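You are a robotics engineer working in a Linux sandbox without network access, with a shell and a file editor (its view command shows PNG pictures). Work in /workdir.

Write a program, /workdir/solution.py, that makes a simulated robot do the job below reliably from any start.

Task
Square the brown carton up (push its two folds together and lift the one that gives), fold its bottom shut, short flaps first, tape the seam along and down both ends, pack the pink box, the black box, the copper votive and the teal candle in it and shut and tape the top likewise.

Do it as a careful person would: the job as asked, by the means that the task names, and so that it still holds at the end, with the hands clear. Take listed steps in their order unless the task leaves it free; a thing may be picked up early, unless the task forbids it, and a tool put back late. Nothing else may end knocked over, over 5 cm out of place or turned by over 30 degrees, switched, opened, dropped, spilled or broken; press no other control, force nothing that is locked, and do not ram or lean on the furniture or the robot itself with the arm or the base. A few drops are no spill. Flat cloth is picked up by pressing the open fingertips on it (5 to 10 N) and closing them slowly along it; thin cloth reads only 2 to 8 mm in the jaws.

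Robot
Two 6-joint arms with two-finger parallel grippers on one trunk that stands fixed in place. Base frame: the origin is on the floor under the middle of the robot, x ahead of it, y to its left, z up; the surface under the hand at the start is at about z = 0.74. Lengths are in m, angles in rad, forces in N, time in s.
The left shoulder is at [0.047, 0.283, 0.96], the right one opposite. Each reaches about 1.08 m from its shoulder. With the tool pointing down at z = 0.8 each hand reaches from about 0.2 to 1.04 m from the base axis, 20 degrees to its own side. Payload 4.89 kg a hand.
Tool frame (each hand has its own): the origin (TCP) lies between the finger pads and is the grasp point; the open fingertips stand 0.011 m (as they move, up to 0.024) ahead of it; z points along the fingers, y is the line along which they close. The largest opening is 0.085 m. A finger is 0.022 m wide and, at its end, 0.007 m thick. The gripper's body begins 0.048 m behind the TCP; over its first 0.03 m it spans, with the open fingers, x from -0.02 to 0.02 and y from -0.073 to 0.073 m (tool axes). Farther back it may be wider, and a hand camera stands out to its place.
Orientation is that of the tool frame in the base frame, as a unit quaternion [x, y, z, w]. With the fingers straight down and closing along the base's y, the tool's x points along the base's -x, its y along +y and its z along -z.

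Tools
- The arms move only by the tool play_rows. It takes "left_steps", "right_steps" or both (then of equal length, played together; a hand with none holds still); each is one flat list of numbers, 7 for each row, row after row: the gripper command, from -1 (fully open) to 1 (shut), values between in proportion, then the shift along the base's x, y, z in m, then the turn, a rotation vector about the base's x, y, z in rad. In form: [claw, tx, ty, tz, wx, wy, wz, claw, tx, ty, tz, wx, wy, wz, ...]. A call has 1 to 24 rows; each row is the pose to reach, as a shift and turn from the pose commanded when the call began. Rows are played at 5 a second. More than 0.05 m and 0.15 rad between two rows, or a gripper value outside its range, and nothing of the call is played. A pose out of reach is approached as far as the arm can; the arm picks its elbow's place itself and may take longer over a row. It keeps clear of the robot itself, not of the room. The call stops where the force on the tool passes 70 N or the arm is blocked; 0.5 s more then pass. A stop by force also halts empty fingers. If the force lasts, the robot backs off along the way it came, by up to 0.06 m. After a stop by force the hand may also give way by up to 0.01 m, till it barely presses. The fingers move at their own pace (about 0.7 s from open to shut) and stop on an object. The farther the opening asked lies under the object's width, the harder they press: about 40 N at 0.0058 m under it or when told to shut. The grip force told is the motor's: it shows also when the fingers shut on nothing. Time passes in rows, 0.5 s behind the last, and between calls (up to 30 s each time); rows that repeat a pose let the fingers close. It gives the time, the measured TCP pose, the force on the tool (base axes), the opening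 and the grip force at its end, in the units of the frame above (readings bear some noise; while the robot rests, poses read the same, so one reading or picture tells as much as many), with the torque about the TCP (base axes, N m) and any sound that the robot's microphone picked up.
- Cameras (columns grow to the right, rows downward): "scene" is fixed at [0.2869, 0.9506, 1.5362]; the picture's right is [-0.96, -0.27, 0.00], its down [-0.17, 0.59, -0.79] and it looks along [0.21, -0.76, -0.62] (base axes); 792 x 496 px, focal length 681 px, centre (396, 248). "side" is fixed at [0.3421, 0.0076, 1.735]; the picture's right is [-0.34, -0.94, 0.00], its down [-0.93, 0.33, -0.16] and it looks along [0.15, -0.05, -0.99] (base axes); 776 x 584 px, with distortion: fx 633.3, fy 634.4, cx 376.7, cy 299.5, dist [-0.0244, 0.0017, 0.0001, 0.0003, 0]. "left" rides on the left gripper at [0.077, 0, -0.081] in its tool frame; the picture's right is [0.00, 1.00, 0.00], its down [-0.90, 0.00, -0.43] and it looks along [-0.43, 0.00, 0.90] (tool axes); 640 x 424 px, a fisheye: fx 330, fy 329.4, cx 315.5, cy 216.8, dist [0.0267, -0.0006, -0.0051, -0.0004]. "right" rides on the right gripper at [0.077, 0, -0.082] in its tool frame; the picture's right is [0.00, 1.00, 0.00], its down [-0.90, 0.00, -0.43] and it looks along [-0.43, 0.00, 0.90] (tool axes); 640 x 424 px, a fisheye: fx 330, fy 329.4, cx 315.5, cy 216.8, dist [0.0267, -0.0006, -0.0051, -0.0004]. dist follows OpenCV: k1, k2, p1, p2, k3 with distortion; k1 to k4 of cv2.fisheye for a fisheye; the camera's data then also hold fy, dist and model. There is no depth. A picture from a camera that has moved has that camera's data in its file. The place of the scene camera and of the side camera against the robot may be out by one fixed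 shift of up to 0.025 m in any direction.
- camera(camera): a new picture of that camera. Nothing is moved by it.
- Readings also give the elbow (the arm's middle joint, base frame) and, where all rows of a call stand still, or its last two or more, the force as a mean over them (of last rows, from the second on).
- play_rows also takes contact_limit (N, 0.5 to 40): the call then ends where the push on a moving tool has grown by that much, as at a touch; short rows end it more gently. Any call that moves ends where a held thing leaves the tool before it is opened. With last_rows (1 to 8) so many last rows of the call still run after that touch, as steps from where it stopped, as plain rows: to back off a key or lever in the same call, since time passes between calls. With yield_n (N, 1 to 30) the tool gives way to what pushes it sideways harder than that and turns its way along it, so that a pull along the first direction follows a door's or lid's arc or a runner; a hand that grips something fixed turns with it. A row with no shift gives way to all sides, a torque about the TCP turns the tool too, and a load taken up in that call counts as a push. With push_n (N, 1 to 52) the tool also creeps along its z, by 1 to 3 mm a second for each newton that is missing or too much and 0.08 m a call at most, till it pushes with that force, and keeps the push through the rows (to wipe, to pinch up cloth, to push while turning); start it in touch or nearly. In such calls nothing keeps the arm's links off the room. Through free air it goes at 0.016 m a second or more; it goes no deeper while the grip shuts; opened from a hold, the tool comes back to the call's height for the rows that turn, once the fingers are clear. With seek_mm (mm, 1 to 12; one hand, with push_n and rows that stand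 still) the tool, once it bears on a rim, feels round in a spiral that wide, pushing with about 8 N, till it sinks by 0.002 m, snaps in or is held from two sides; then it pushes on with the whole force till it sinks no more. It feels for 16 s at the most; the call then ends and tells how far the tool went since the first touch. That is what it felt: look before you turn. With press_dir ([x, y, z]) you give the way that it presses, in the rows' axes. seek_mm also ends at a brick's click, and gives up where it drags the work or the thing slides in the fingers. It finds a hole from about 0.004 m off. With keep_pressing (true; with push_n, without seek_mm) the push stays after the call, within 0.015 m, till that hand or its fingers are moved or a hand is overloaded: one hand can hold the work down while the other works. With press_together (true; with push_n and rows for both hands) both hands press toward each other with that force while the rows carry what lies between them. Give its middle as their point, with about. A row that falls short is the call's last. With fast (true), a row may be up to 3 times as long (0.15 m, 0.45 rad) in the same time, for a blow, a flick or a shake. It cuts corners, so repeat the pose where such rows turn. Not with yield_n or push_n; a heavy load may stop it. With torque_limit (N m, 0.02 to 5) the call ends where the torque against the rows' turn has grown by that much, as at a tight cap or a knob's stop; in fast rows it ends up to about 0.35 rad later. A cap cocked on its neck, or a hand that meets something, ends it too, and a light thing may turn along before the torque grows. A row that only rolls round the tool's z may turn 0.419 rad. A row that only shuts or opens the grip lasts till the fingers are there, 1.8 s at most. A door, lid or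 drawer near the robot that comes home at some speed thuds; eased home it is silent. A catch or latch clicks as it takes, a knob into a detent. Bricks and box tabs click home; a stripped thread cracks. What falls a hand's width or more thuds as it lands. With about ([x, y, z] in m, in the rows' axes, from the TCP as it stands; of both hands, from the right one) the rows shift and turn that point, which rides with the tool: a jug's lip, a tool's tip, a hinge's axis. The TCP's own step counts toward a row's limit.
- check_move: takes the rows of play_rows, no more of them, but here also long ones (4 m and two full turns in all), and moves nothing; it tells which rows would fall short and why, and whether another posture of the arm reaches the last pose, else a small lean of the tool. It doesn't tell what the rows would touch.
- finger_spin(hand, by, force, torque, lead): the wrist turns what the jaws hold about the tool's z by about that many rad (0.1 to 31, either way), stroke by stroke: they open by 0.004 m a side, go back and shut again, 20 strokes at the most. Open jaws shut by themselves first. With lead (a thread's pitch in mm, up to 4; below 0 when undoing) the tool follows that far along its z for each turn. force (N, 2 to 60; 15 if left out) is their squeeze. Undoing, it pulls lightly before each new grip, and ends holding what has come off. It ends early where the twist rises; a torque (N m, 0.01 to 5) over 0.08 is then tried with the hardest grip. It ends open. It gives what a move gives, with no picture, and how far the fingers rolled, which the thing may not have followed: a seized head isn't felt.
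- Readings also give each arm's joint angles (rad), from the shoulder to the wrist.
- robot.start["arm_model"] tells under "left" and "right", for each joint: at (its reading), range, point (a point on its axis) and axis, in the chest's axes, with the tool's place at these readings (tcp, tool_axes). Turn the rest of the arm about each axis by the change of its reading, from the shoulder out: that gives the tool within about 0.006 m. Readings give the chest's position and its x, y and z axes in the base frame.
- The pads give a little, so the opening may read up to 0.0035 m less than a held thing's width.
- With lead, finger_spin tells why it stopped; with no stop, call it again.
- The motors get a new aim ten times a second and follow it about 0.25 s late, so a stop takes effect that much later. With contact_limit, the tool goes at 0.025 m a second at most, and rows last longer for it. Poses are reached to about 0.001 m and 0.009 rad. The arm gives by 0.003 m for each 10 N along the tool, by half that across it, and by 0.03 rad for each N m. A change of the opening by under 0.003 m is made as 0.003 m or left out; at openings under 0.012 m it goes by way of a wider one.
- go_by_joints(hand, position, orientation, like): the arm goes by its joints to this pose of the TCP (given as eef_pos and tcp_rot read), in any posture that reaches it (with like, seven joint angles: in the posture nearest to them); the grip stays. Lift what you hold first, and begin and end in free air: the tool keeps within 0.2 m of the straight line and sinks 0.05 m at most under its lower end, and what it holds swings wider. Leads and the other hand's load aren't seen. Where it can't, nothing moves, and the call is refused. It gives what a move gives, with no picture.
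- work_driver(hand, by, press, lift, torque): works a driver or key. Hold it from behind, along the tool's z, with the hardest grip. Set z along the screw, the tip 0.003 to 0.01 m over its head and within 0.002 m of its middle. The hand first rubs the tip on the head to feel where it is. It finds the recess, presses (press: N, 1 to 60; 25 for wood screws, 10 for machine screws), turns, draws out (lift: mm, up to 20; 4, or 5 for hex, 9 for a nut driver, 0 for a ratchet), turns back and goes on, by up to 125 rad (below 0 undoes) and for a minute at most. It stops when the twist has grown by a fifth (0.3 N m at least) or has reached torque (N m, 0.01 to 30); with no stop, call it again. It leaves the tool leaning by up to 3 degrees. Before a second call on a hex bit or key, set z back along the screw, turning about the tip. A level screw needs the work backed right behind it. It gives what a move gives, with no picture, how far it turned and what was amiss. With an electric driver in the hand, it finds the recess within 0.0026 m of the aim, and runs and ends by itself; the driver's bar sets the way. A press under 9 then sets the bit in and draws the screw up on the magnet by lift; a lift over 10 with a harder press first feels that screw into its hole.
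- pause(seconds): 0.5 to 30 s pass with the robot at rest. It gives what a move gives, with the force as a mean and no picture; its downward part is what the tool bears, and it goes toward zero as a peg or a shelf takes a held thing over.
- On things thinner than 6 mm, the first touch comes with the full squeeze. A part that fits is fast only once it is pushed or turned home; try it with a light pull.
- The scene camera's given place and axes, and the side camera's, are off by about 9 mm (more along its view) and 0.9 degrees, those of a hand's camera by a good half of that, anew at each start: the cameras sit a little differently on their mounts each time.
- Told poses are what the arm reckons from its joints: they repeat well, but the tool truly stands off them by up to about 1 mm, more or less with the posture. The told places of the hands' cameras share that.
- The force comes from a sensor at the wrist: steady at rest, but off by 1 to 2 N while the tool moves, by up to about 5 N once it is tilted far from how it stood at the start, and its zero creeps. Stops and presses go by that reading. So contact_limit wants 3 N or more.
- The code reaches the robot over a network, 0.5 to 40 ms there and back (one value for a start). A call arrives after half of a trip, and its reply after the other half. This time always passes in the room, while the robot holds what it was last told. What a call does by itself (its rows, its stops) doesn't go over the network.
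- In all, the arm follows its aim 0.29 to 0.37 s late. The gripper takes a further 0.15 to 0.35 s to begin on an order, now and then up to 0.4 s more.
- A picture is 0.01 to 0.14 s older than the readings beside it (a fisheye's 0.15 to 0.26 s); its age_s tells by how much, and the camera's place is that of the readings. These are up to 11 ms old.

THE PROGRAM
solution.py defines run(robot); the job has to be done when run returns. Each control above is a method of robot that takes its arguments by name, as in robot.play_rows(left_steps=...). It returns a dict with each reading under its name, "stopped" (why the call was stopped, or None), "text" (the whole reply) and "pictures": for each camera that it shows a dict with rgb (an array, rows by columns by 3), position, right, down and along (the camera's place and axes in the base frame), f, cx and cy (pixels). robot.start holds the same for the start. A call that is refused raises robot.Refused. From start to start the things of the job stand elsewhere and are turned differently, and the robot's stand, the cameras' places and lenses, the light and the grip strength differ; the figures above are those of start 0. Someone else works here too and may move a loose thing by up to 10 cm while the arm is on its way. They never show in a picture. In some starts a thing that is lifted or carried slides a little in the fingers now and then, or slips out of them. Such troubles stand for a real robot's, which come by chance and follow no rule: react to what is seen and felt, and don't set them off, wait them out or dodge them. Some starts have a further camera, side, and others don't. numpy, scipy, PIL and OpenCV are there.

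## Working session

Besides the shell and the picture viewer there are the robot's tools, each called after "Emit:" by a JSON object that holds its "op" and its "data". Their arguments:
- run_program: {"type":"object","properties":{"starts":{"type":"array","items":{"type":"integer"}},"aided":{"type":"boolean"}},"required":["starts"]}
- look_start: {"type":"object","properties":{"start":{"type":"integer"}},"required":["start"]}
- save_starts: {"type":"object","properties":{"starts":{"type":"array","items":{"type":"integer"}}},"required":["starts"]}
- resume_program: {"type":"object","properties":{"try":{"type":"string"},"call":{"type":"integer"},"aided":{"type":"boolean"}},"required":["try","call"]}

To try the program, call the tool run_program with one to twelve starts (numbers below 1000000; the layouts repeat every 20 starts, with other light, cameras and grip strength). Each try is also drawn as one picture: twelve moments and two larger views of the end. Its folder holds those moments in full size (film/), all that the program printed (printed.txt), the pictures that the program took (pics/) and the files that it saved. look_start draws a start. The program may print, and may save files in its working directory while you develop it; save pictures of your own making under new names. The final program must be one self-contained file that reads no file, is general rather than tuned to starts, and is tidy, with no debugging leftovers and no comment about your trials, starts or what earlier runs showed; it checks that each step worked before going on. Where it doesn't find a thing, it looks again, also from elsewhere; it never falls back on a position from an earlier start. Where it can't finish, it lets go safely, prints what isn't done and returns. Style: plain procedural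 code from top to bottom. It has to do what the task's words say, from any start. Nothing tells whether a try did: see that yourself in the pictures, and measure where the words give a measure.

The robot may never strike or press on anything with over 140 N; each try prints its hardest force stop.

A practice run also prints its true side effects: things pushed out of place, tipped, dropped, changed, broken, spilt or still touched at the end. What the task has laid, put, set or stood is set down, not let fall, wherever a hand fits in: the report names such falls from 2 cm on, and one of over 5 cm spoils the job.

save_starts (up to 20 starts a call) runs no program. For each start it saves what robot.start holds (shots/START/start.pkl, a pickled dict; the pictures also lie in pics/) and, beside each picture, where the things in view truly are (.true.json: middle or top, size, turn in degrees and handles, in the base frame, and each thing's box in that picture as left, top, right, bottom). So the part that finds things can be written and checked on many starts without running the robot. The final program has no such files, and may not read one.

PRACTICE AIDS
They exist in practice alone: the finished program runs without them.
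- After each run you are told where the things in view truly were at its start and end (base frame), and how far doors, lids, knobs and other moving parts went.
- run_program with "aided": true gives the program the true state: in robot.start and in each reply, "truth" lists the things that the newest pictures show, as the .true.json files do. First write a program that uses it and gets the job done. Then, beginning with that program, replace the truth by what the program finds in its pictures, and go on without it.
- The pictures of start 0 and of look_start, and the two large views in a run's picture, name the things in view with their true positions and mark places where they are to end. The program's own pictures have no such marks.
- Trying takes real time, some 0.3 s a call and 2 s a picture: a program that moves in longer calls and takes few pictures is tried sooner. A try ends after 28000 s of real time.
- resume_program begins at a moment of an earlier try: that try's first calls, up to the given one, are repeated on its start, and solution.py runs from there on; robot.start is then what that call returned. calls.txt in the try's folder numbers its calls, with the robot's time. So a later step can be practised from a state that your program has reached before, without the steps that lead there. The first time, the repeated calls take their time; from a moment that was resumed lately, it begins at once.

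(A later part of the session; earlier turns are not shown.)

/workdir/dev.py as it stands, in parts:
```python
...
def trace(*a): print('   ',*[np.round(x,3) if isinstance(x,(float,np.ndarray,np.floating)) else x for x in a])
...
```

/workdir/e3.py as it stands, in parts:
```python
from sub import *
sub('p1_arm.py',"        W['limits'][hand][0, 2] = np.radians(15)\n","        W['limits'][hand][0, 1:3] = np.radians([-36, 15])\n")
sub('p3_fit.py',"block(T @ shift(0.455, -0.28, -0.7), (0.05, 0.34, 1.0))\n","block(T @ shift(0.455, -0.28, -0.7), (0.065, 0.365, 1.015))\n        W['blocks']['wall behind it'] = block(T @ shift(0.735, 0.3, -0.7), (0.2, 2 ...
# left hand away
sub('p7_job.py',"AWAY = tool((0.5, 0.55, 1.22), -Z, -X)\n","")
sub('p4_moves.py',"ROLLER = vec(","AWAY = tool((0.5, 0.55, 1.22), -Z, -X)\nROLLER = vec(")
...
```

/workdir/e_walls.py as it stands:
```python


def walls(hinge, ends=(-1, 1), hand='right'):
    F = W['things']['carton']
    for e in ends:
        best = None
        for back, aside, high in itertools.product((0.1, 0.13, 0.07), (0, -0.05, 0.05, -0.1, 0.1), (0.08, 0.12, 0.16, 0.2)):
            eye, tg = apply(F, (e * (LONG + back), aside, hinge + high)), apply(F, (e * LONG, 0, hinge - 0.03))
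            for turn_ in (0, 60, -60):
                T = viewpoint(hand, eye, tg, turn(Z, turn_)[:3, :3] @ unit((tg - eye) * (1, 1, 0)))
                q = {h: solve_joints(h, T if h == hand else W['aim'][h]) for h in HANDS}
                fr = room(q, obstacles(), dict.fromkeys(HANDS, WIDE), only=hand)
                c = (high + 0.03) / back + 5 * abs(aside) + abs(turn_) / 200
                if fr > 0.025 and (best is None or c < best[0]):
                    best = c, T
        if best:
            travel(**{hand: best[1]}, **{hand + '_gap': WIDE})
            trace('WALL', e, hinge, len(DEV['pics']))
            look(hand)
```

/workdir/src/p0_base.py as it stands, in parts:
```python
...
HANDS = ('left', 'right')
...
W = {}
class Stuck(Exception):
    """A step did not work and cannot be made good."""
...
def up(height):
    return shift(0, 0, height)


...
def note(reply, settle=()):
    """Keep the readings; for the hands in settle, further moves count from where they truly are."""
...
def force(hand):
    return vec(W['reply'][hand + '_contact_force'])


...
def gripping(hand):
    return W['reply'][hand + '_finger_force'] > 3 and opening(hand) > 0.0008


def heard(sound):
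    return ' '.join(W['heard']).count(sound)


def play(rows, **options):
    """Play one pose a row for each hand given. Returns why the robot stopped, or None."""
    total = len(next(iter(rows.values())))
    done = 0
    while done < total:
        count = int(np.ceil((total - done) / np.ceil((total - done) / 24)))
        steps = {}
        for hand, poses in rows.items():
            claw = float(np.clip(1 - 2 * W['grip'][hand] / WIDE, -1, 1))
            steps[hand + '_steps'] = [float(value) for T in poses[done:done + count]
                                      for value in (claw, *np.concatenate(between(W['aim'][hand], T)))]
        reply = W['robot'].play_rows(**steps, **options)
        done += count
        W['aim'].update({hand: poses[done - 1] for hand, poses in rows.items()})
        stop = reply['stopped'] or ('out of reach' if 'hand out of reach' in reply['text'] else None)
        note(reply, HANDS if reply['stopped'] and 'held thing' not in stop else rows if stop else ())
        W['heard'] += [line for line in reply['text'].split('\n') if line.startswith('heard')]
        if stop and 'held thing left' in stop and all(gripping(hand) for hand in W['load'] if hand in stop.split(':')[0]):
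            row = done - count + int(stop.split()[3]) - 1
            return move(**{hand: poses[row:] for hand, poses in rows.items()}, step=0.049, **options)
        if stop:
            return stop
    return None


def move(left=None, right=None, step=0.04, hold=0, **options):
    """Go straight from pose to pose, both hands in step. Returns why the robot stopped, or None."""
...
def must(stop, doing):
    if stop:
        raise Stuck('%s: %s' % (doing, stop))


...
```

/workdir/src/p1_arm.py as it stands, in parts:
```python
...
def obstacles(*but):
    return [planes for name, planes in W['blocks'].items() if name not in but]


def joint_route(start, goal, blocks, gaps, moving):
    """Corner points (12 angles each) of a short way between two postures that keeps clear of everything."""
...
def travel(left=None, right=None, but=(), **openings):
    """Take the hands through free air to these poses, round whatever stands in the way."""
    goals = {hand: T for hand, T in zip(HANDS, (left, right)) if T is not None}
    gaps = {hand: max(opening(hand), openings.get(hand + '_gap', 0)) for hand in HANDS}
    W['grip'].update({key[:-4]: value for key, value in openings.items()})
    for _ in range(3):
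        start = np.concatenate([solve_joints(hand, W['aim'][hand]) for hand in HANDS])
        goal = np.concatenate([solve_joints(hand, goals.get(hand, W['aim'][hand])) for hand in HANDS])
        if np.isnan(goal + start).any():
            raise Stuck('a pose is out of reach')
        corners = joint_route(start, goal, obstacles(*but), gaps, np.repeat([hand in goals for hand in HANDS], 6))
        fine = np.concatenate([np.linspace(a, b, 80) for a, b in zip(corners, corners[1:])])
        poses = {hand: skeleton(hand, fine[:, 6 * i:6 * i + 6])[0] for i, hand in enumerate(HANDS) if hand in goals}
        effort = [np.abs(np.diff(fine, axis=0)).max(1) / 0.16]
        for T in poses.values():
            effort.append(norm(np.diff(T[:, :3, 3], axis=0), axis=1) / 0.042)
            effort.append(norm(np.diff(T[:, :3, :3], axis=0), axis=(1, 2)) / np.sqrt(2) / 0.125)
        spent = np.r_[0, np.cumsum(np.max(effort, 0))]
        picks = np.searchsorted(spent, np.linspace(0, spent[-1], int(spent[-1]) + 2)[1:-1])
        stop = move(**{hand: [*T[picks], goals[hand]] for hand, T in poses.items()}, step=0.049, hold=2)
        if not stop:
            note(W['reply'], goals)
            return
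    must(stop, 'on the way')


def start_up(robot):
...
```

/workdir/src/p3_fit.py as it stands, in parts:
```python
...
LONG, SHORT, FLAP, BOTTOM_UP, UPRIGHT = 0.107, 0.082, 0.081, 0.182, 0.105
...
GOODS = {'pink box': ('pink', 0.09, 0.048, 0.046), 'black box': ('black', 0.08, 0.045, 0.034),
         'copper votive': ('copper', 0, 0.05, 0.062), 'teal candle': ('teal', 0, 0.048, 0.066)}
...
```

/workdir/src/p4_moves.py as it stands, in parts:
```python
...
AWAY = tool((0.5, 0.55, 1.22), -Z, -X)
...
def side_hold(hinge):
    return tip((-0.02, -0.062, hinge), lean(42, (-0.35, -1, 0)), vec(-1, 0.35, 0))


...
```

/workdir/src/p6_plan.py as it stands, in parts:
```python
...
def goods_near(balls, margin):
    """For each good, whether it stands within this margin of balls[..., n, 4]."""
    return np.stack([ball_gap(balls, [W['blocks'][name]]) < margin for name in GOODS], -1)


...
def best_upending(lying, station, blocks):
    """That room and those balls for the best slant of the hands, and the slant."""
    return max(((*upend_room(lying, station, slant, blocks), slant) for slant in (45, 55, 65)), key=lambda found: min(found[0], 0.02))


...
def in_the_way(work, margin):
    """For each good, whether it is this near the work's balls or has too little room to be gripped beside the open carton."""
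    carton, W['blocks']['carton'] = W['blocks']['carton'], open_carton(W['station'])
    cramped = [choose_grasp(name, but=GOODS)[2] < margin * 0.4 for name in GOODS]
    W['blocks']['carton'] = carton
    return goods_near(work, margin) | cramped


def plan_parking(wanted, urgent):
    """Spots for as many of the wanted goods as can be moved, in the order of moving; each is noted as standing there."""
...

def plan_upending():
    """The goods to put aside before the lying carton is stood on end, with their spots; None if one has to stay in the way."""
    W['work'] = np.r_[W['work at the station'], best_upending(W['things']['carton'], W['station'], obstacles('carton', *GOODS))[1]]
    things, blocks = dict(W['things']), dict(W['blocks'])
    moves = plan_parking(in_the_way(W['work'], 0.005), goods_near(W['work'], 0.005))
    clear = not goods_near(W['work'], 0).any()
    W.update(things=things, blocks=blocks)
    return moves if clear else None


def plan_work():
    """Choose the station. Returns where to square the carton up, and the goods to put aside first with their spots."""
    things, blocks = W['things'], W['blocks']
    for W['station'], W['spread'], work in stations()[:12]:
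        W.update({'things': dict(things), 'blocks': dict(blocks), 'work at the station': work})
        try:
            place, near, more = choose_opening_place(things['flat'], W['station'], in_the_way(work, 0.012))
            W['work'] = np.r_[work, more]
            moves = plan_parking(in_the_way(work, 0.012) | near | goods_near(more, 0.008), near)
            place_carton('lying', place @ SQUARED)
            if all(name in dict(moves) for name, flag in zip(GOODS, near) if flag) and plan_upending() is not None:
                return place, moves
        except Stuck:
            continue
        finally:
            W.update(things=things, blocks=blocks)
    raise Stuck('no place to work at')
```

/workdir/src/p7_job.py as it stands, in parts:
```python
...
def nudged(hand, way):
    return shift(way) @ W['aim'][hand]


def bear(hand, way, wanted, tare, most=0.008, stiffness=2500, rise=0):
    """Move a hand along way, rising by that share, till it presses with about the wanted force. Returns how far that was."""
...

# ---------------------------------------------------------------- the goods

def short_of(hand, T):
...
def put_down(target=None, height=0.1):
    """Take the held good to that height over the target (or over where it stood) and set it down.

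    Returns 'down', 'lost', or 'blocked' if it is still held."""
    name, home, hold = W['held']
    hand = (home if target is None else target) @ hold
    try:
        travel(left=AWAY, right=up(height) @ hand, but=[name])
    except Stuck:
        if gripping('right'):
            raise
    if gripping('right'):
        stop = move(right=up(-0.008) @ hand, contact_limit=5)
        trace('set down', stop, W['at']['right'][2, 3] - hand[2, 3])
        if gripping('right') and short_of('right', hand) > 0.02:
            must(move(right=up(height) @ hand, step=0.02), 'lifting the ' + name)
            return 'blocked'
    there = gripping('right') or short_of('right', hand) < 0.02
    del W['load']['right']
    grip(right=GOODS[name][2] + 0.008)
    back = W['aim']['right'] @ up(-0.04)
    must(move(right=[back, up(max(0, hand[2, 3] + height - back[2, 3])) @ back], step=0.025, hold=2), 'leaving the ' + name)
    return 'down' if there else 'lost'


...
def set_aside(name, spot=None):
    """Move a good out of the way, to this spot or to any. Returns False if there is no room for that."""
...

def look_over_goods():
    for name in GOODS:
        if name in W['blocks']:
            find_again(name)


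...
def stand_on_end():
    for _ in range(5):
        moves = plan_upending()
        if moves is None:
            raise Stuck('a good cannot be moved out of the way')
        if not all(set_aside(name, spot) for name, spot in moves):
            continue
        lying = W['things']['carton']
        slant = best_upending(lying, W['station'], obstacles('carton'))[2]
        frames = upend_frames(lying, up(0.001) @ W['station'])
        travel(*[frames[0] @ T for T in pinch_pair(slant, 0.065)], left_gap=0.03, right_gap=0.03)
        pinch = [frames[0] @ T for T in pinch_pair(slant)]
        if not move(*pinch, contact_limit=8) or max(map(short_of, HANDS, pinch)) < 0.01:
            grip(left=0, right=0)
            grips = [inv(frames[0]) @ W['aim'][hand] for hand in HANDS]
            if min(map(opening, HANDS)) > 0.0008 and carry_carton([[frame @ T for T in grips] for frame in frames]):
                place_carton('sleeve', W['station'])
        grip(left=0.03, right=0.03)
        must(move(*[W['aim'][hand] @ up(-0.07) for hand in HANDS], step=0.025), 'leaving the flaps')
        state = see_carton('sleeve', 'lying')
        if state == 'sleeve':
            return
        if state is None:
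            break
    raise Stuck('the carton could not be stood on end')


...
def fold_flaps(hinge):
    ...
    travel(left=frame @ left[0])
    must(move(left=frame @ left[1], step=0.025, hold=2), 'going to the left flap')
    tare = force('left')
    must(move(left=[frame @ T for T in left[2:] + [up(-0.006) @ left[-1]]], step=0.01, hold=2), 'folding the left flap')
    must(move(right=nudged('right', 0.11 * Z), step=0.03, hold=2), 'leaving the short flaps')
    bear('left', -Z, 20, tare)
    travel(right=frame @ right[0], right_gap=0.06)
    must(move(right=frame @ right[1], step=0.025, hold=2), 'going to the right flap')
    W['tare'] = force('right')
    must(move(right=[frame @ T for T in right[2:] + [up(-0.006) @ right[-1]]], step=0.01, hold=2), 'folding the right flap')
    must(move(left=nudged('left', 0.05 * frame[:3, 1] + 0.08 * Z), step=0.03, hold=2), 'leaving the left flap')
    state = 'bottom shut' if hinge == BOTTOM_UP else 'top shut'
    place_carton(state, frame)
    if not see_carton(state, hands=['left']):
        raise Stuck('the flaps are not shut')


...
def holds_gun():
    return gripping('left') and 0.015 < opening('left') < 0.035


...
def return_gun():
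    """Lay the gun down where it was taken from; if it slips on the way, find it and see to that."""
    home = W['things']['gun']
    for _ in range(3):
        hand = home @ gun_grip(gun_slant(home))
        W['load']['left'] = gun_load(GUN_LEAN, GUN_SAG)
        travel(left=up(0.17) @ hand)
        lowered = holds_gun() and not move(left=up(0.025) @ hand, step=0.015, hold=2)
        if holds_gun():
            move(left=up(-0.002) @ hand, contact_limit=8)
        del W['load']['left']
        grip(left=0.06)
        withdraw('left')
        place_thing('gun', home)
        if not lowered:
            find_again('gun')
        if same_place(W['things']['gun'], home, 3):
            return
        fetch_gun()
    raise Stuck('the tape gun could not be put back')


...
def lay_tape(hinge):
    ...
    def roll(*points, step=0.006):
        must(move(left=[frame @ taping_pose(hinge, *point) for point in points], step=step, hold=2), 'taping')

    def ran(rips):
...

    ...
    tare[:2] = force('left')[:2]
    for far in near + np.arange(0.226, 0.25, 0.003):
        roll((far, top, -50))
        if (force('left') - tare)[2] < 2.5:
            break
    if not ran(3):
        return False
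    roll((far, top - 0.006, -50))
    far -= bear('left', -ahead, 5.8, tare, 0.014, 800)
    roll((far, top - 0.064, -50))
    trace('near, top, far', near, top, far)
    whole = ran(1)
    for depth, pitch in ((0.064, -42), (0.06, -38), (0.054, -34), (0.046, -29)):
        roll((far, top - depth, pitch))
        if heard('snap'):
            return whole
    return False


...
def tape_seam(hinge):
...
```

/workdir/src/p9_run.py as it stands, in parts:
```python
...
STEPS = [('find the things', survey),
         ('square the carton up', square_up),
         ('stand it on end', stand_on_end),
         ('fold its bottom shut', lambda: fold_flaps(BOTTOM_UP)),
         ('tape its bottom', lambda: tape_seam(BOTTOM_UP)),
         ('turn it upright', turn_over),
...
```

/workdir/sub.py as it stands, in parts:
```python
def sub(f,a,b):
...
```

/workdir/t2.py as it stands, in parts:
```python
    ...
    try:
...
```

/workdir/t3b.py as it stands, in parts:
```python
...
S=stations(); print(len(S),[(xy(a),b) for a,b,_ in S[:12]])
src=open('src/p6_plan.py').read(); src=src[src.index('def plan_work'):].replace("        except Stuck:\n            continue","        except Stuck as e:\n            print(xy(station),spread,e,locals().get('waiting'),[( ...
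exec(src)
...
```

```bash
cd /workdir && cat sub.py && cat > ed1.py <<'E'
from sub import *
sub('p0_base.py',"""        note(reply, HANDS if reply['stopped'] and 'held thing' not in stop else rows if stop else ())""",
"""        note(reply, HANDS if reply['stopped'] else rows if stop else ())""")
sub('p1_arm.py',"""        corners = joint_route(start, goal, obstacles(*but), gaps, np.repeat([hand in goals for hand in HANDS], 6))
""","""        moving = np.abs(goal - start).reshape(2, 6).max(1) > 0.01
        corners = joint_route(start, goal, obstacles(*but), gaps, np.repeat(moving, 6)) if moving.any() else [start, goal]
""")
sub('p1_arm.py',"""            note(W['reply'], goals)
            return
    must(stop, 'on the way')""","""            note(W['reply'], goals)
            return
        if 'held thing left' in stop:
            break
    must(stop, 'on the way')""")
sub('p7_job.py',"""    try:
        travel(left=AWAY, right=up(height) @ hand, but=[name])
    except Stuck:
        if gripping('right'):
            raise
    if gripping('right'):
        stop = move(right=up(-0.008) @ hand, contact_limit=5)
""","""    if bring('right', up(height) @ hand, name):
        stop = move(right=up(-0.008) @ hand, contact_limit=5)
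""")
sub('p7_job.py',"""# ---------------------------------------------------------------- the goods
""","""def bring(hand, goal, name):
    \"\"\"Take what a hand holds up to the goal's height and then there. Returns whether the hand still holds it.\"\"\"
    try:
        rise = goal[2, 3] - W['aim'][hand][2, 3]
        if rise > 0.02 and name in GOODS:
            must(move(**{hand: nudged(hand, rise * Z)}, step=0.025), 'lifting the ' + name)
        if gripping(hand):
            travel(**{'left': AWAY, hand: goal}, but=[name])
    except Stuck:
        if gripping(hand):
            raise
    return gripping(hand)


# ---------------------------------------------------------------- the goods
""")
sub('p7_job.py',"""        travel(left=up(0.17) @ hand)
        lowered = holds_gun() and not move(""","""        lowered = bring('left', up(0.17) @ hand, 'gun') and not move(""")
sub('p7_job.py',"""    W['tare'] = force('right')
    must(move(right=up(-0.003) @ frame @ side_hold(hinge), step=0.008, hold=2), 'holding the carton')
""","""    note(W['reply'], ['right'])
    W['tare'] = force('right')
    must(move(right=up(-0.003) @ frame @ side_hold(hinge), step=0.008, hold=2), 'holding the carton')
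""")
sub('p7_job.py',"""    far -= bear('left', -ahead, 5.8, tare, 0.014, 800)
    roll((far, top - 0.064, -50))
    trace('near, top, far', near, top, far)
    whole = ran(1)
""","""    far -= bear('left', -ahead, 4.8, tare, 0.006, 800)
    roll((far, top - 0.016, -50))
    far -= bear('left', -ahead, 5.8, tare, 0.004, 800)
    whole = ran(0)
    roll((far, top - 0.064, -50))
    trace('near, top, far', near, top, far, (force('left') - tare) @ ahead)
    whole = whole and heard('rip') > 0
    W['heard'] = []
""")
sub('p6_plan.py',"""def plan_upending():
    \"\"\"The goods to put aside before the lying carton is stood on end, with their spots; None if one has to stay in the way.\"\"\"
    W['work'] = np.r_[W['work at the station'], best_upending(W['things']['carton'], W['station'], obstacles('carton', *GOODS))[1]]
    things, blocks = dict(W['things']), dict(W['blocks'])
    moves = plan_parking(in_the_way(W['work'], 0.005), goods_near(W['work'], 0.005))
    clear = not goods_near(W['work'], 0).any()
    W.update(things=things, blocks=blocks)
    return moves if clear else None
""","""def plan_clearing(upending):
    \"\"\"The goods to put aside for the work at the station, with their spots; and whether that leaves none in the way.\"\"\"
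    W['work'] = W['work at the station']
    if upending:
        W['work'] = np.r_[W['work'], best_upending(W['things']['carton'], W['station'], obstacles('carton', *GOODS))[1]]
    things, blocks = dict(W['things']), dict(W['blocks'])
    moves = plan_parking(in_the_way(W['work'], 0.005), goods_near(W['work'], 0.005))
    clear = not goods_near(W['work'], 0).any()
    W.update(things=things, blocks=blocks)
    return moves, clear
""")
sub('p6_plan.py',"plan_upending() is not None:","plan_clearing(True)[1]:")
sub('p7_job.py',"""        moves = plan_upending()
        if moves is None:
            raise Stuck('a good cannot be moved out of the way')
        if not all(set_aside(name, spot) for name, spot in moves):
            continue
        lying""","""        clear_station(True)
        lying""")
sub('p7_job.py',"""        if state == 'sleeve':
            return
""","""        if state == 'sleeve':
            return clear_station(False)
""")
sub('p7_job.py',"""def look_over_goods():""","""def clear_station(upending):
    for _ in range(3):
        if all(set_aside(name, spot) for name, spot in plan_clearing(upending)[0]):
            return


def look_over_goods():""")
E
python3 ed1.py && sed -i 's/plan_upending()/plan_clearing(True)[0]/' t2.py && grep -n "plan_upending" *.py src/*.py; grep -n -B3 -A12 "held thing" runs/047_start104/log.txt | cut -c1-260 | head -40
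```

```text
def sub(f,a,b):
    f='/workdir/src/'+f if not f.startswith('/') else f
    s=open(f).read(); assert s.count(a)==1,(f,a,s.count(a)); open(f,'w').write(s.replace(a,b))
def redef(f,first,nxt,new):
    f='/workdir/src/'+f; s=open(f).read(); a=s.index(first); b=s.index(nxt,a+1) if nxt else len(s); open(f,'w').write(s[:a]+new+s[b:])
ed1.py:63:sub('p6_plan.py',"""def plan_upending():
ed1.py:82:sub('p6_plan.py',"plan_upending() is not None:","plan_clearing(True)[1]:")
ed1.py:83:sub('p7_job.py',"""        moves = plan_upending()
solution.py:1308:def plan_upending():
solution.py:1328:            if all(name in dict(moves) for name, flag in zip(GOODS, near) if flag) and plan_upending() is not None:
solution.py:1556:        moves = plan_upending()
t3c.py:5:for n,F in plan_upending(): place_thing(n,F)
48-  56.4    . l[396, 264, 763] F[1.1, 30.1, -1.2] o50 r[377, -125, 801] F[-1.4, -28.8, 5.0] o51 
49-  63.3    . l[389, 120, 764] F[0.4, 12.5, 14.5] o49 r[380, -100, 921] F[-0.4, -3.2, 36.1] o53g11 
50-  65.1    . l[393, 237, 906] F[0.2, 0.1, 0.5] o50 r[380, -99, 920] F[0.0, 3.3, 35.1] o53g11 
51:  67.0    . l[393, 237, 906] F[0.1, 0.5, 1.1] o50 r[381, -42, 880] F[-0.1, -0.1, 2.5] o40 stopped in row 8 (right hand): the held thing left the tool; the commanded pose is now the measured one
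52-  71.5    . l[394, 237, 906] F[0.1, 0.2, 1.3] o50 r[377, -125, 898] F[0.7, -0.6, 1.2] o49 
53-  72.5    . l[394, 247, 976] F[0.2, 0.6, 0.6] o50 r[376, -136, 968] F[0.8, 0.4, -0.1] o48 
54-  77.9    . l[317, 87, 1129] F[0.1, -0.1, -0.1] o50 r[317, -133, 1129] F[1.1, 0.0, 0.0] o48 
55-  77.9   pic 12 left TRUE [0.38, -0.03, 0.742] -93.0 0 bbf=0 btf=0 bw=98 fbf=0 ftf=0 lbf=0 ltf=0 lw=81
56-  77.9   pic 13 right TRUE [0.38, -0.03, 0.742] -93.0 0 bbf=0 btf=0 bw=98 fbf=0 lbf=0 ltf=0 lw=81 rbf=0 rtf=0 rw=81
57-  77.9 lying [ 0.379 -0.042 -3.043  9.636  1.971 -4.179  1.445  3.528] 0.371 0.788
58-  77.9 ===== 2 stand it on end
59-  82.9    . l[219, 56, 981] F[-1.1, 0.7, 3.9] o30 r[283, -91, 1078] F[0.3, -0.7, 2.1] o30 
60-  86.3    . l[227, 74, 869] F[-1.4, 0.1, 3.4] o30 r[217, -141, 870] F[-0.6, -2.1, 2.3] o30 
61-  89.5    . l[273, 71, 824] F[-1.1, 0.3, 3.0] o30 r[261, -143, 824] F[-0.6, -1.9, 2.0] o30 
62-  91.5    . l[273, 71, 824] F[-0.7, 0.2, 3.9] o4g29 r[261, -143, 824] F[-0.6, -1.6, 2.3] o4g30 
63-  96.3    . l[542, 30, 1037] F[-2.9, -0.7, -1.8] o4g29 r[337, -29, 1037] F[3.4, 0.0, 1.1] o4g30 
--
226- 386.2    . l[499, 550, 1220] F[-0.2, -0.5, 0.0] o0 r[566, -193, 772] F[0.8, 0.7, 0.4] o59 
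227- 388.0    . l[499, 550, 1220] F[0.1, -0.7, 0.2] o0 r[566, -193, 772] F[0.6, 0.2, 0.1] o45g8 
228- 390.0    . l[499, 550, 1220] F[0.2, -0.7, -0.1] o0 r[566, -194, 891] F[0.4, -0.6, -0.8] o45g7 
229: 392.6    . l[466, 517, 1286] F[-0.3, -0.7, 0.3] o0 r[554, -168, 1111] F[0.5, -0.8, 2.1] o42 heard: thud | stopped in row 9 (right hand): the held thing left the tool; the commanded pose is now the measured one
230- 396.2    . l[500, 550, 1219] F[-0.5, -0.1, 0.1] o0 r[412, -40, 988] F[0.9, 0.0, -0.2] o42 
231- 398.0    . l[500, 550, 1219] F[-0.4, -0.8, 0.1] o0 r[412, -40, 988] F[0.7, 0.1, -0.3] o54 
232- 399.6    . l[500, 550, 1219] F[0.0, -0.6, -0.3] o0 r[412, -37, 1028] F[0.7, -0.1, -0.6] o54 
233- 404.4    . l[500, 550, 1219] F[0.2, -0.7, 0.2] o0 r[523, -268, 960] F[0.5, -0.1, 0.0] o54 
234- 404.4   pic 29 right TRUE [0.414, 0.076, 0.792] 15.0 90 bbf=90 btf=-19 bw=92 lbf=89 ltf=-20 lw=87 rbf=89 rtf=-20 rw=87
235- 406.9    . l[500, 550, 1219] F[0.4, -0.5, -0.4] o0 r[590, -277, 959] F[0.7, 0.0, -0.2] o54 
236- 406.9   pic 30 right TRUE [0.414, 0.076, 0.792] 15.0 90 bbf=90 btf=-19 bw=92 ltf=-20 rbf=89 rtf=-20 rw=87
237- 406.9 black box [ 0.607 -0.219 49.84 ] 0.377 0.943
238- 406.9 grasp black box (0.607 -0.219 0.740 | -130.2) [0.002 0.    0.031] 0.029
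239- 409.7    . l[500, 550, 1221] F[0.2, -0.4, 0.1] o0 r[605, -220, 861] F[0.3, -0.2, 0.5] o60 
240- 409.7   pic 31 right TRUE [0.414, 0.076, 0.792] 15.0 90 bbf=90 btf=-19 bw=92 fbf=90 lbf=89 rbf=89 rtf=-20 rw=87
241- 409.7 black box [ 0.607 -0.219 50.476] 0.576 0.806
--
268- 473.6    . l[500, 550, 1220] F[0.0, 0.0, 0.3] o0 r[342, -246, 858] F[0.7, -0.2, 1.0] o62 
269- 476.4    . l[500, 550, 1220] F[-0.2, -0.2, -0.2] o0 r[342, -246, 803] F[0.8, -0.5, 0.4] o62 
270- 478.4    . l[500, 550, 1220] F[0.0, -0.4, 0.0] o0 r[342, -246, 804] F[0.6, -0.1, 1.1] o48g19 
271: 479.8    . l[500, 550, 1220] F[0.0, -0.6, 0.2] o0 r[342, -247, 883] F[0.6, -0.6, 0.2] o44 stopped in row 5 (right hand): the held thing left the tool; the commanded pose is now the measured one
272- 481.6    . l[500, 550, 1220] F[0.0, -0.4, -0.1] o0 r[342, -247, 883] F[0.5, -0.4, 0.6] o62 
273- 482.6    . l[500, 550, 1220] F[0.1, -0.1, -0.2] o0 r[342, -247, 923] F[0.8, -0.2, 0.9] o62 
```

```bash
cd /workdir && grep -n "def bring\|def clear_station\|def plan_clearing" src/*.py && sed -n '/^def bring/,/^# ---/p;/^def put_down/,/^def nearest/p;/^def return_gun/,/^def true_gun/p' src/p7_job.py && sed -n 268,300p runs/047_start104/log.txt | cut -c1-170
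```

```text
src/p6_plan.py:215:def plan_clearing(upending):
src/p7_job.py:34:def bring(hand, goal, name):
src/p7_job.py:129:def clear_station(upending):
def bring(hand, goal, name):
    """Take what a hand holds up to the goal's height and then there. Returns whether the hand still holds it."""
    try:
        rise = goal[2, 3] - W['aim'][hand][2, 3]
        if rise > 0.02 and name in GOODS:
            must(move(**{hand: nudged(hand, rise * Z)}, step=0.025), 'lifting the ' + name)
        if gripping(hand):
            travel(**{'left': AWAY, hand: goal}, but=[name])
    except Stuck:
        if gripping(hand):
            raise
    return gripping(hand)


# ---------------------------------------------------------------- the goods
def put_down(target=None, height=0.1):
    """Take the held good to that height over the target (or over where it stood) and set it down.

    Returns 'down', 'lost', or 'blocked' if it is still held."""
    name, home, hold = W['held']
    hand = (home if target is None else target) @ hold
    if bring('right', up(height) @ hand, name):
        stop = move(right=up(-0.008) @ hand, contact_limit=5)
        trace('set down', stop, W['at']['right'][2, 3] - hand[2, 3])
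        if gripping('right') and short_of('right', hand) > 0.02:
            must(move(right=up(height) @ hand, step=0.02), 'lifting the ' + name)
            return 'blocked'
    there = gripping('right') or short_of('right', hand) < 0.02
    del W['load']['right']
    grip(right=GOODS[name][2] + 0.008)
    back = W['aim']['right'] @ up(-0.04)
    must(move(right=[back, up(max(0, hand[2, 3] + height - back[2, 3])) @ back], step=0.025, hold=2), 'leaving the ' + name)
    return 'down' if there else 'lost'


def nearest_good(name):
def return_gun():
    """Lay the gun down where it was taken from; if it slips on the way, find it and see to that."""
    home = W['things']['gun']
    for _ in range(3):
        hand = home @ gun_grip(gun_slant(home))
        W['load']['left'] = gun_load(GUN_LEAN, GUN_SAG)
        lowered = bring('left', up(0.17) @ hand, 'gun') and not move(left=up(0.025) @ hand, step=0.015, hold=2)
        if holds_gun():
            move(left=up(-0.002) @ hand, contact_limit=8)
        del W['load']['left']
        grip(left=0.06)
        withdraw('left')
        place_thing('gun', home)
        if not lowered:
            find_again('gun')
        if same_place(W['things']['gun'], home, 3):
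            return
        fetch_gun()
    raise Stuck('the tape gun could not be put back')


def true_gun(hinge):
 473.6    . l[500, 550, 1220] F[0.0, 0.0, 0.3] o0 r[342, -246, 858] F[0.7, -0.2, 1.0] o62 
 476.4    . l[500, 550, 1220] F[-0.2, -0.2, -0.2] o0 r[342, -246, 803] F[0.8, -0.5, 0.4] o62 
 478.4    . l[500, 550, 1220] F[0.0, -0.4, 0.0] o0 r[342, -246, 804] F[0.6, -0.1, 1.1] o48g19 
 479.8    . l[500, 550, 1220] F[0.0, -0.6, 0.2] o0 r[342, -247, 883] F[0.6, -0.6, 0.2] o44 stopped in row 5 (right hand): the held thing left the tool; the commanded pose
 481.6    . l[500, 550, 1220] F[0.0, -0.4, -0.1] o0 r[342, -247, 883] F[0.5, -0.4, 0.6] o62 
 482.6    . l[500, 550, 1220] F[0.1, -0.1, -0.2] o0 r[342, -247, 923] F[0.8, -0.2, 0.9] o62 
 482.6 grasp teal candle (0.346 -0.246 0.740 | -165.0) [0.004 0.    0.063] 0.014
 483.8    . l[500, 550, 1221] F[0.1, -0.4, 0.2] o0 r[342, -246, 893] F[0.8, -0.1, 1.0] o62 
 483.8   pic 34 right TRUE [0.414, 0.076, 0.792] 15.0 90 bbf=90 btf=-19 bw=92 fbf=90 ftf=-20 lbf=89 ltf=-20 lw=87 rbf=89 rtf=-20
 483.8 teal candle [ 0.346 -0.245  5.864] 0.796 0.684
 485.0    . l[500, 550, 1221] F[-0.3, -0.4, 0.2] o0 r[343, -246, 858] F[0.2, 0.3, 0.6] o62 
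 487.8    . l[500, 550, 1221] F[0.1, -0.7, 0.1] o0 r[343, -246, 802] F[0.7, 0.3, 1.3] o62 
 489.8    . l[500, 550, 1221] F[0.1, -0.5, -0.1] o0 r[342, -247, 804] F[0.4, -0.7, 3.0] o48g19 
 491.8    . l[500, 550, 1221] F[0.2, -0.7, 0.2] o0 r[342, -247, 923] F[0.9, -0.4, -0.6] o48g19 
 497.4    . l[500, 550, 1220] F[-0.2, -0.2, 0.1] o0 r[391, 28, 1020] F[0.7, 0.0, -0.6] o47g18 
 506.5    . l[500, 550, 1220] F[-0.2, -0.3, 0.3] o0 r[392, 28, 816] F[1.7, 0.4, 1.0] o47g19 stopped in row 6 (right hand): the force on the tool changed by as much as was
 506.5 set down stopped in row 6 (right hand): the force on the tool changed by as much as was asked; the commanded pose now lies on the row's line, as far along as the t
 508.4    . l[500, 550, 1220] F[-0.1, 0.0, 0.2] o0 r[392, 28, 816] F[1.1, 0.4, 0.8] o57 
 511.2    . l[500, 550, 1220] F[-0.2, -0.2, 0.1] o0 r[392, 21, 1020] F[1.1, 0.3, -0.3] o57 
 514.6    . l[375, 108, 1128] F[-0.5, 0.0, 0.4] o0 r[375, -113, 1129] F[0.9, 0.2, 0.3] o57 
 514.6   pic 35 left TRUE [0.414, 0.076, 0.792] 15.0 90 bbf=90 btf=-19 bw=92 fbf=90 ftf=-20 lbf=89 ltf=-20 lw=87 rtf=-20 rw=87
 514.6   pic 36 right TRUE [0.414, 0.076, 0.792] 15.0 90 bbf=90 btf=-19 bw=92 fbf=90 ftf=-20 lbf=89 ltf=-20 lw=87 rtf=-20 rw=87
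 514.6 splayed [  0.439  -0.003  15.428  -2.05  -17.823 -19.789 -20.682 -19.762] 0.411 0.582
 514.6 ===== 8 fold its top shut
 520.2    . l[593, 70, 973] F[0.6, 0.5, -1.2] o0 r[269, -18, 974] F[0.5, -1.0, 1.9] o0 
 521.5    . l[593, 71, 924] F[-0.2, 0.1, -0.6] o0 r[270, -19, 923] F[0.2, -1.1, 1.9] o0 
 526.1    . l[509, 48, 868] F[-2.4, 0.4, 4.7] o0 r[358, 6, 870] F[2.7, -0.2, 6.8] o0 
 527.5    . l[509, 48, 868] F[-1.2, 1.4, 3.1] o0 r[336, 0, 920] F[0.9, -0.6, 1.5] o0 
 529.7    . l[509, 48, 868] F[-0.7, 0.4, 3.3] o0 r[395, -35, 912] F[0.6, 0.0, 0.5] o85 
 532.9    . l[509, 48, 866] F[-0.1, 0.3, -0.8] o0 r[444, -21, 852] F[-0.7, 0.1, 5.5] o86g3 
 534.1    . l[548, 60, 936] F[0.0, 0.3, -1.5] o0 r[444, -21, 852] F[-1.1, 0.0, 6.1] o86g2 
 537.1    . l[353, 139, 967] F[-0.4, 0.5, 2.8] o0 r[445, -21, 852] F[0.0, -0.3, 4.9] o86 
 538.5    . l[356, 130, 922] F[-0.4, 0.9, 2.8] o0 r[445, -21, 852] F[-0.8, 0.3, 4.8] o86g2 
```

```bash
cd /workdir && cat > e_w2.py <<'E'
E
cat e_walls.py > e_w2.py; cat >> e_w2.py <<'E'


def checked(hinge):
    tape_seam(hinge)
    travel(left=AWAY)
    walls(hinge)


STEPS[4] = ('tape its bottom', lambda: checked(BOTTOM_UP))
STEPS[9] = ('tape its top', lambda: checked(UPRIGHT))
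E
EXP=e_w2.py ./mk 9 && timeout 500 ./par t2.py | cut -c1-200
```

```text
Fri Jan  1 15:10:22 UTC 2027
0 st#0 (0.520 0.000 8) 23 | slide (0.000 0.000 0) copp[24](0.705 -0.170 0) |2 then 22 25 28 40 7.4s
1 st#0 (0.520 0.040 8) 23 | slide (0.000 0.000 0) teal[47](0.435 -0.155 -150) pink[42](0.540 -0.155 -60) |2 then 26 34 12 17 10.6s
2 st#0 (0.500 0.060 16) 23 | slide (0.000 0.000 -0) pink[15](0.390 -0.140 -150) blac[8](0.615 -0.110 -120) |2 then 16 29 40 19 11.0s
3 st#0 (0.540 -0.020 16) 12 | slide (-0.000 0.000 -0) blac[35](0.570 -0.200 -120) teal[34](0.660 -0.200 30) |2 copp[15](0.630 0.205 120) then -19/5 11 20 14 24.6s
4 st#0 (0.440 0.000 16) 11 | slide (0.000 0.000 -32) |2 then 17 33 32 16 4.8s
5 st#0 (0.500 0.020 8) 21 | slide (-0.000 -0.020 8) pink[31](0.660 -0.140 -90) copp[27](0.510 -0.170 -120) blac[7](0.765 -0.110 90) |2 then 26 15 14 33 12.1s
6 st#0 (0.420 -0.020 8) 11 | slide (-0.014 0.042 -0) pink[40](0.300 0.295 0) teal[30](0.600 -0.170 0) copp[24](0.705 -0.050 0) blac[20](0.780 -0.110 90) |2 then 26 16 20 12 15.0s
7 st#0 (0.500 0.060 16) 23 | slide (0.000 0.000 0) teal[23](0.615 -0.230 30) copp[26](0.360 -0.125 180) |2 then 30 35 40 40 10.6s
8 st#0 (0.460 0.040 16) 14 | slide (-0.000 0.000 0) pink[17](0.435 -0.170 -90) |2 then 14 35 13 40 5.8s
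9 st#0 (0.460 -0.040 16) 14 | slide (-0.030 -0.026 -0) pink[35](0.450 -0.245 -120) blac[35](0.525 0.175 30) copp[34](0.615 0.220 120) teal[28](0.255 -0.095 150) |2 then 26 16 29 29 15.0s
10 st#0 (0.440 -0.020 0) 9 | slide (0.001 -0.020 24) teal[30](0.675 -0.125 -150) pink[14](0.765 -0.035 120) copp[38](0.630 0.130 0) |2 then 18 14 16 14 12.5s
11 st#0 (0.440 -0.020 0) 11 | slide (0.072 -0.053 8) pink[35](0.615 0.130 0) teal[47](0.645 -0.005 -30) blac[35](0.570 0.235 90) |2 then 14 32 15 15 14.2s
12 st#0 (0.500 0.020 8) 23 | slide (0.000 0.000 0) pink[21](0.720 -0.095 -30) teal[43](0.840 -0.080 120) copp[25](0.735 0.115 120) |2 then 18 18 20 15 14.5s
13 st#0 (0.500 0.060 16) 23 | slide (0.042 -0.014 8) teal[37](0.645 -0.125 0) |2 then 11 29 40 32 8.5s
14 st#0 (0.540 0.040 8) 15 | slide (0.000 -0.000 -0) blac[15](0.435 -0.170 -150) teal[28](0.450 -0.275 60) |2 then 31 17 40 40 9.5s
15 st#0 (0.480 0.040 16) 17 | slide (0.080 -0.019 -0) pink[43](0.585 -0.155 -30) |2 then 39 5 15 36 6.9s
16 st#0 (0.420 -0.020 16) 10 | slide (0.060 -0.002 -8) pink[21](0.315 -0.275 -30) |2 then 24 14 13 31 5.5s
17 st#0 (0.480 0.020 16) 23 | slide (0.000 0.000 -0) copp[37](0.375 -0.170 -150) pink[17](0.615 -0.170 0) |2 then 31 35 16 27 10.1s
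18 st#0 (0.480 0.000 8) 23 | slide (0.026 0.011 -0) pink[32](0.480 -0.200 -90) |2 then 15 35 30 39 5.9s
19 st#0 (0.440 0.040 16) 9 | slide (0.024 -0.014 16) copp[24](0.465 -0.185 0) blac[13](0.255 -0.110 -120) teal[30](0.540 -0.155 0) |2 then 35 20 31 29 13.3s
```

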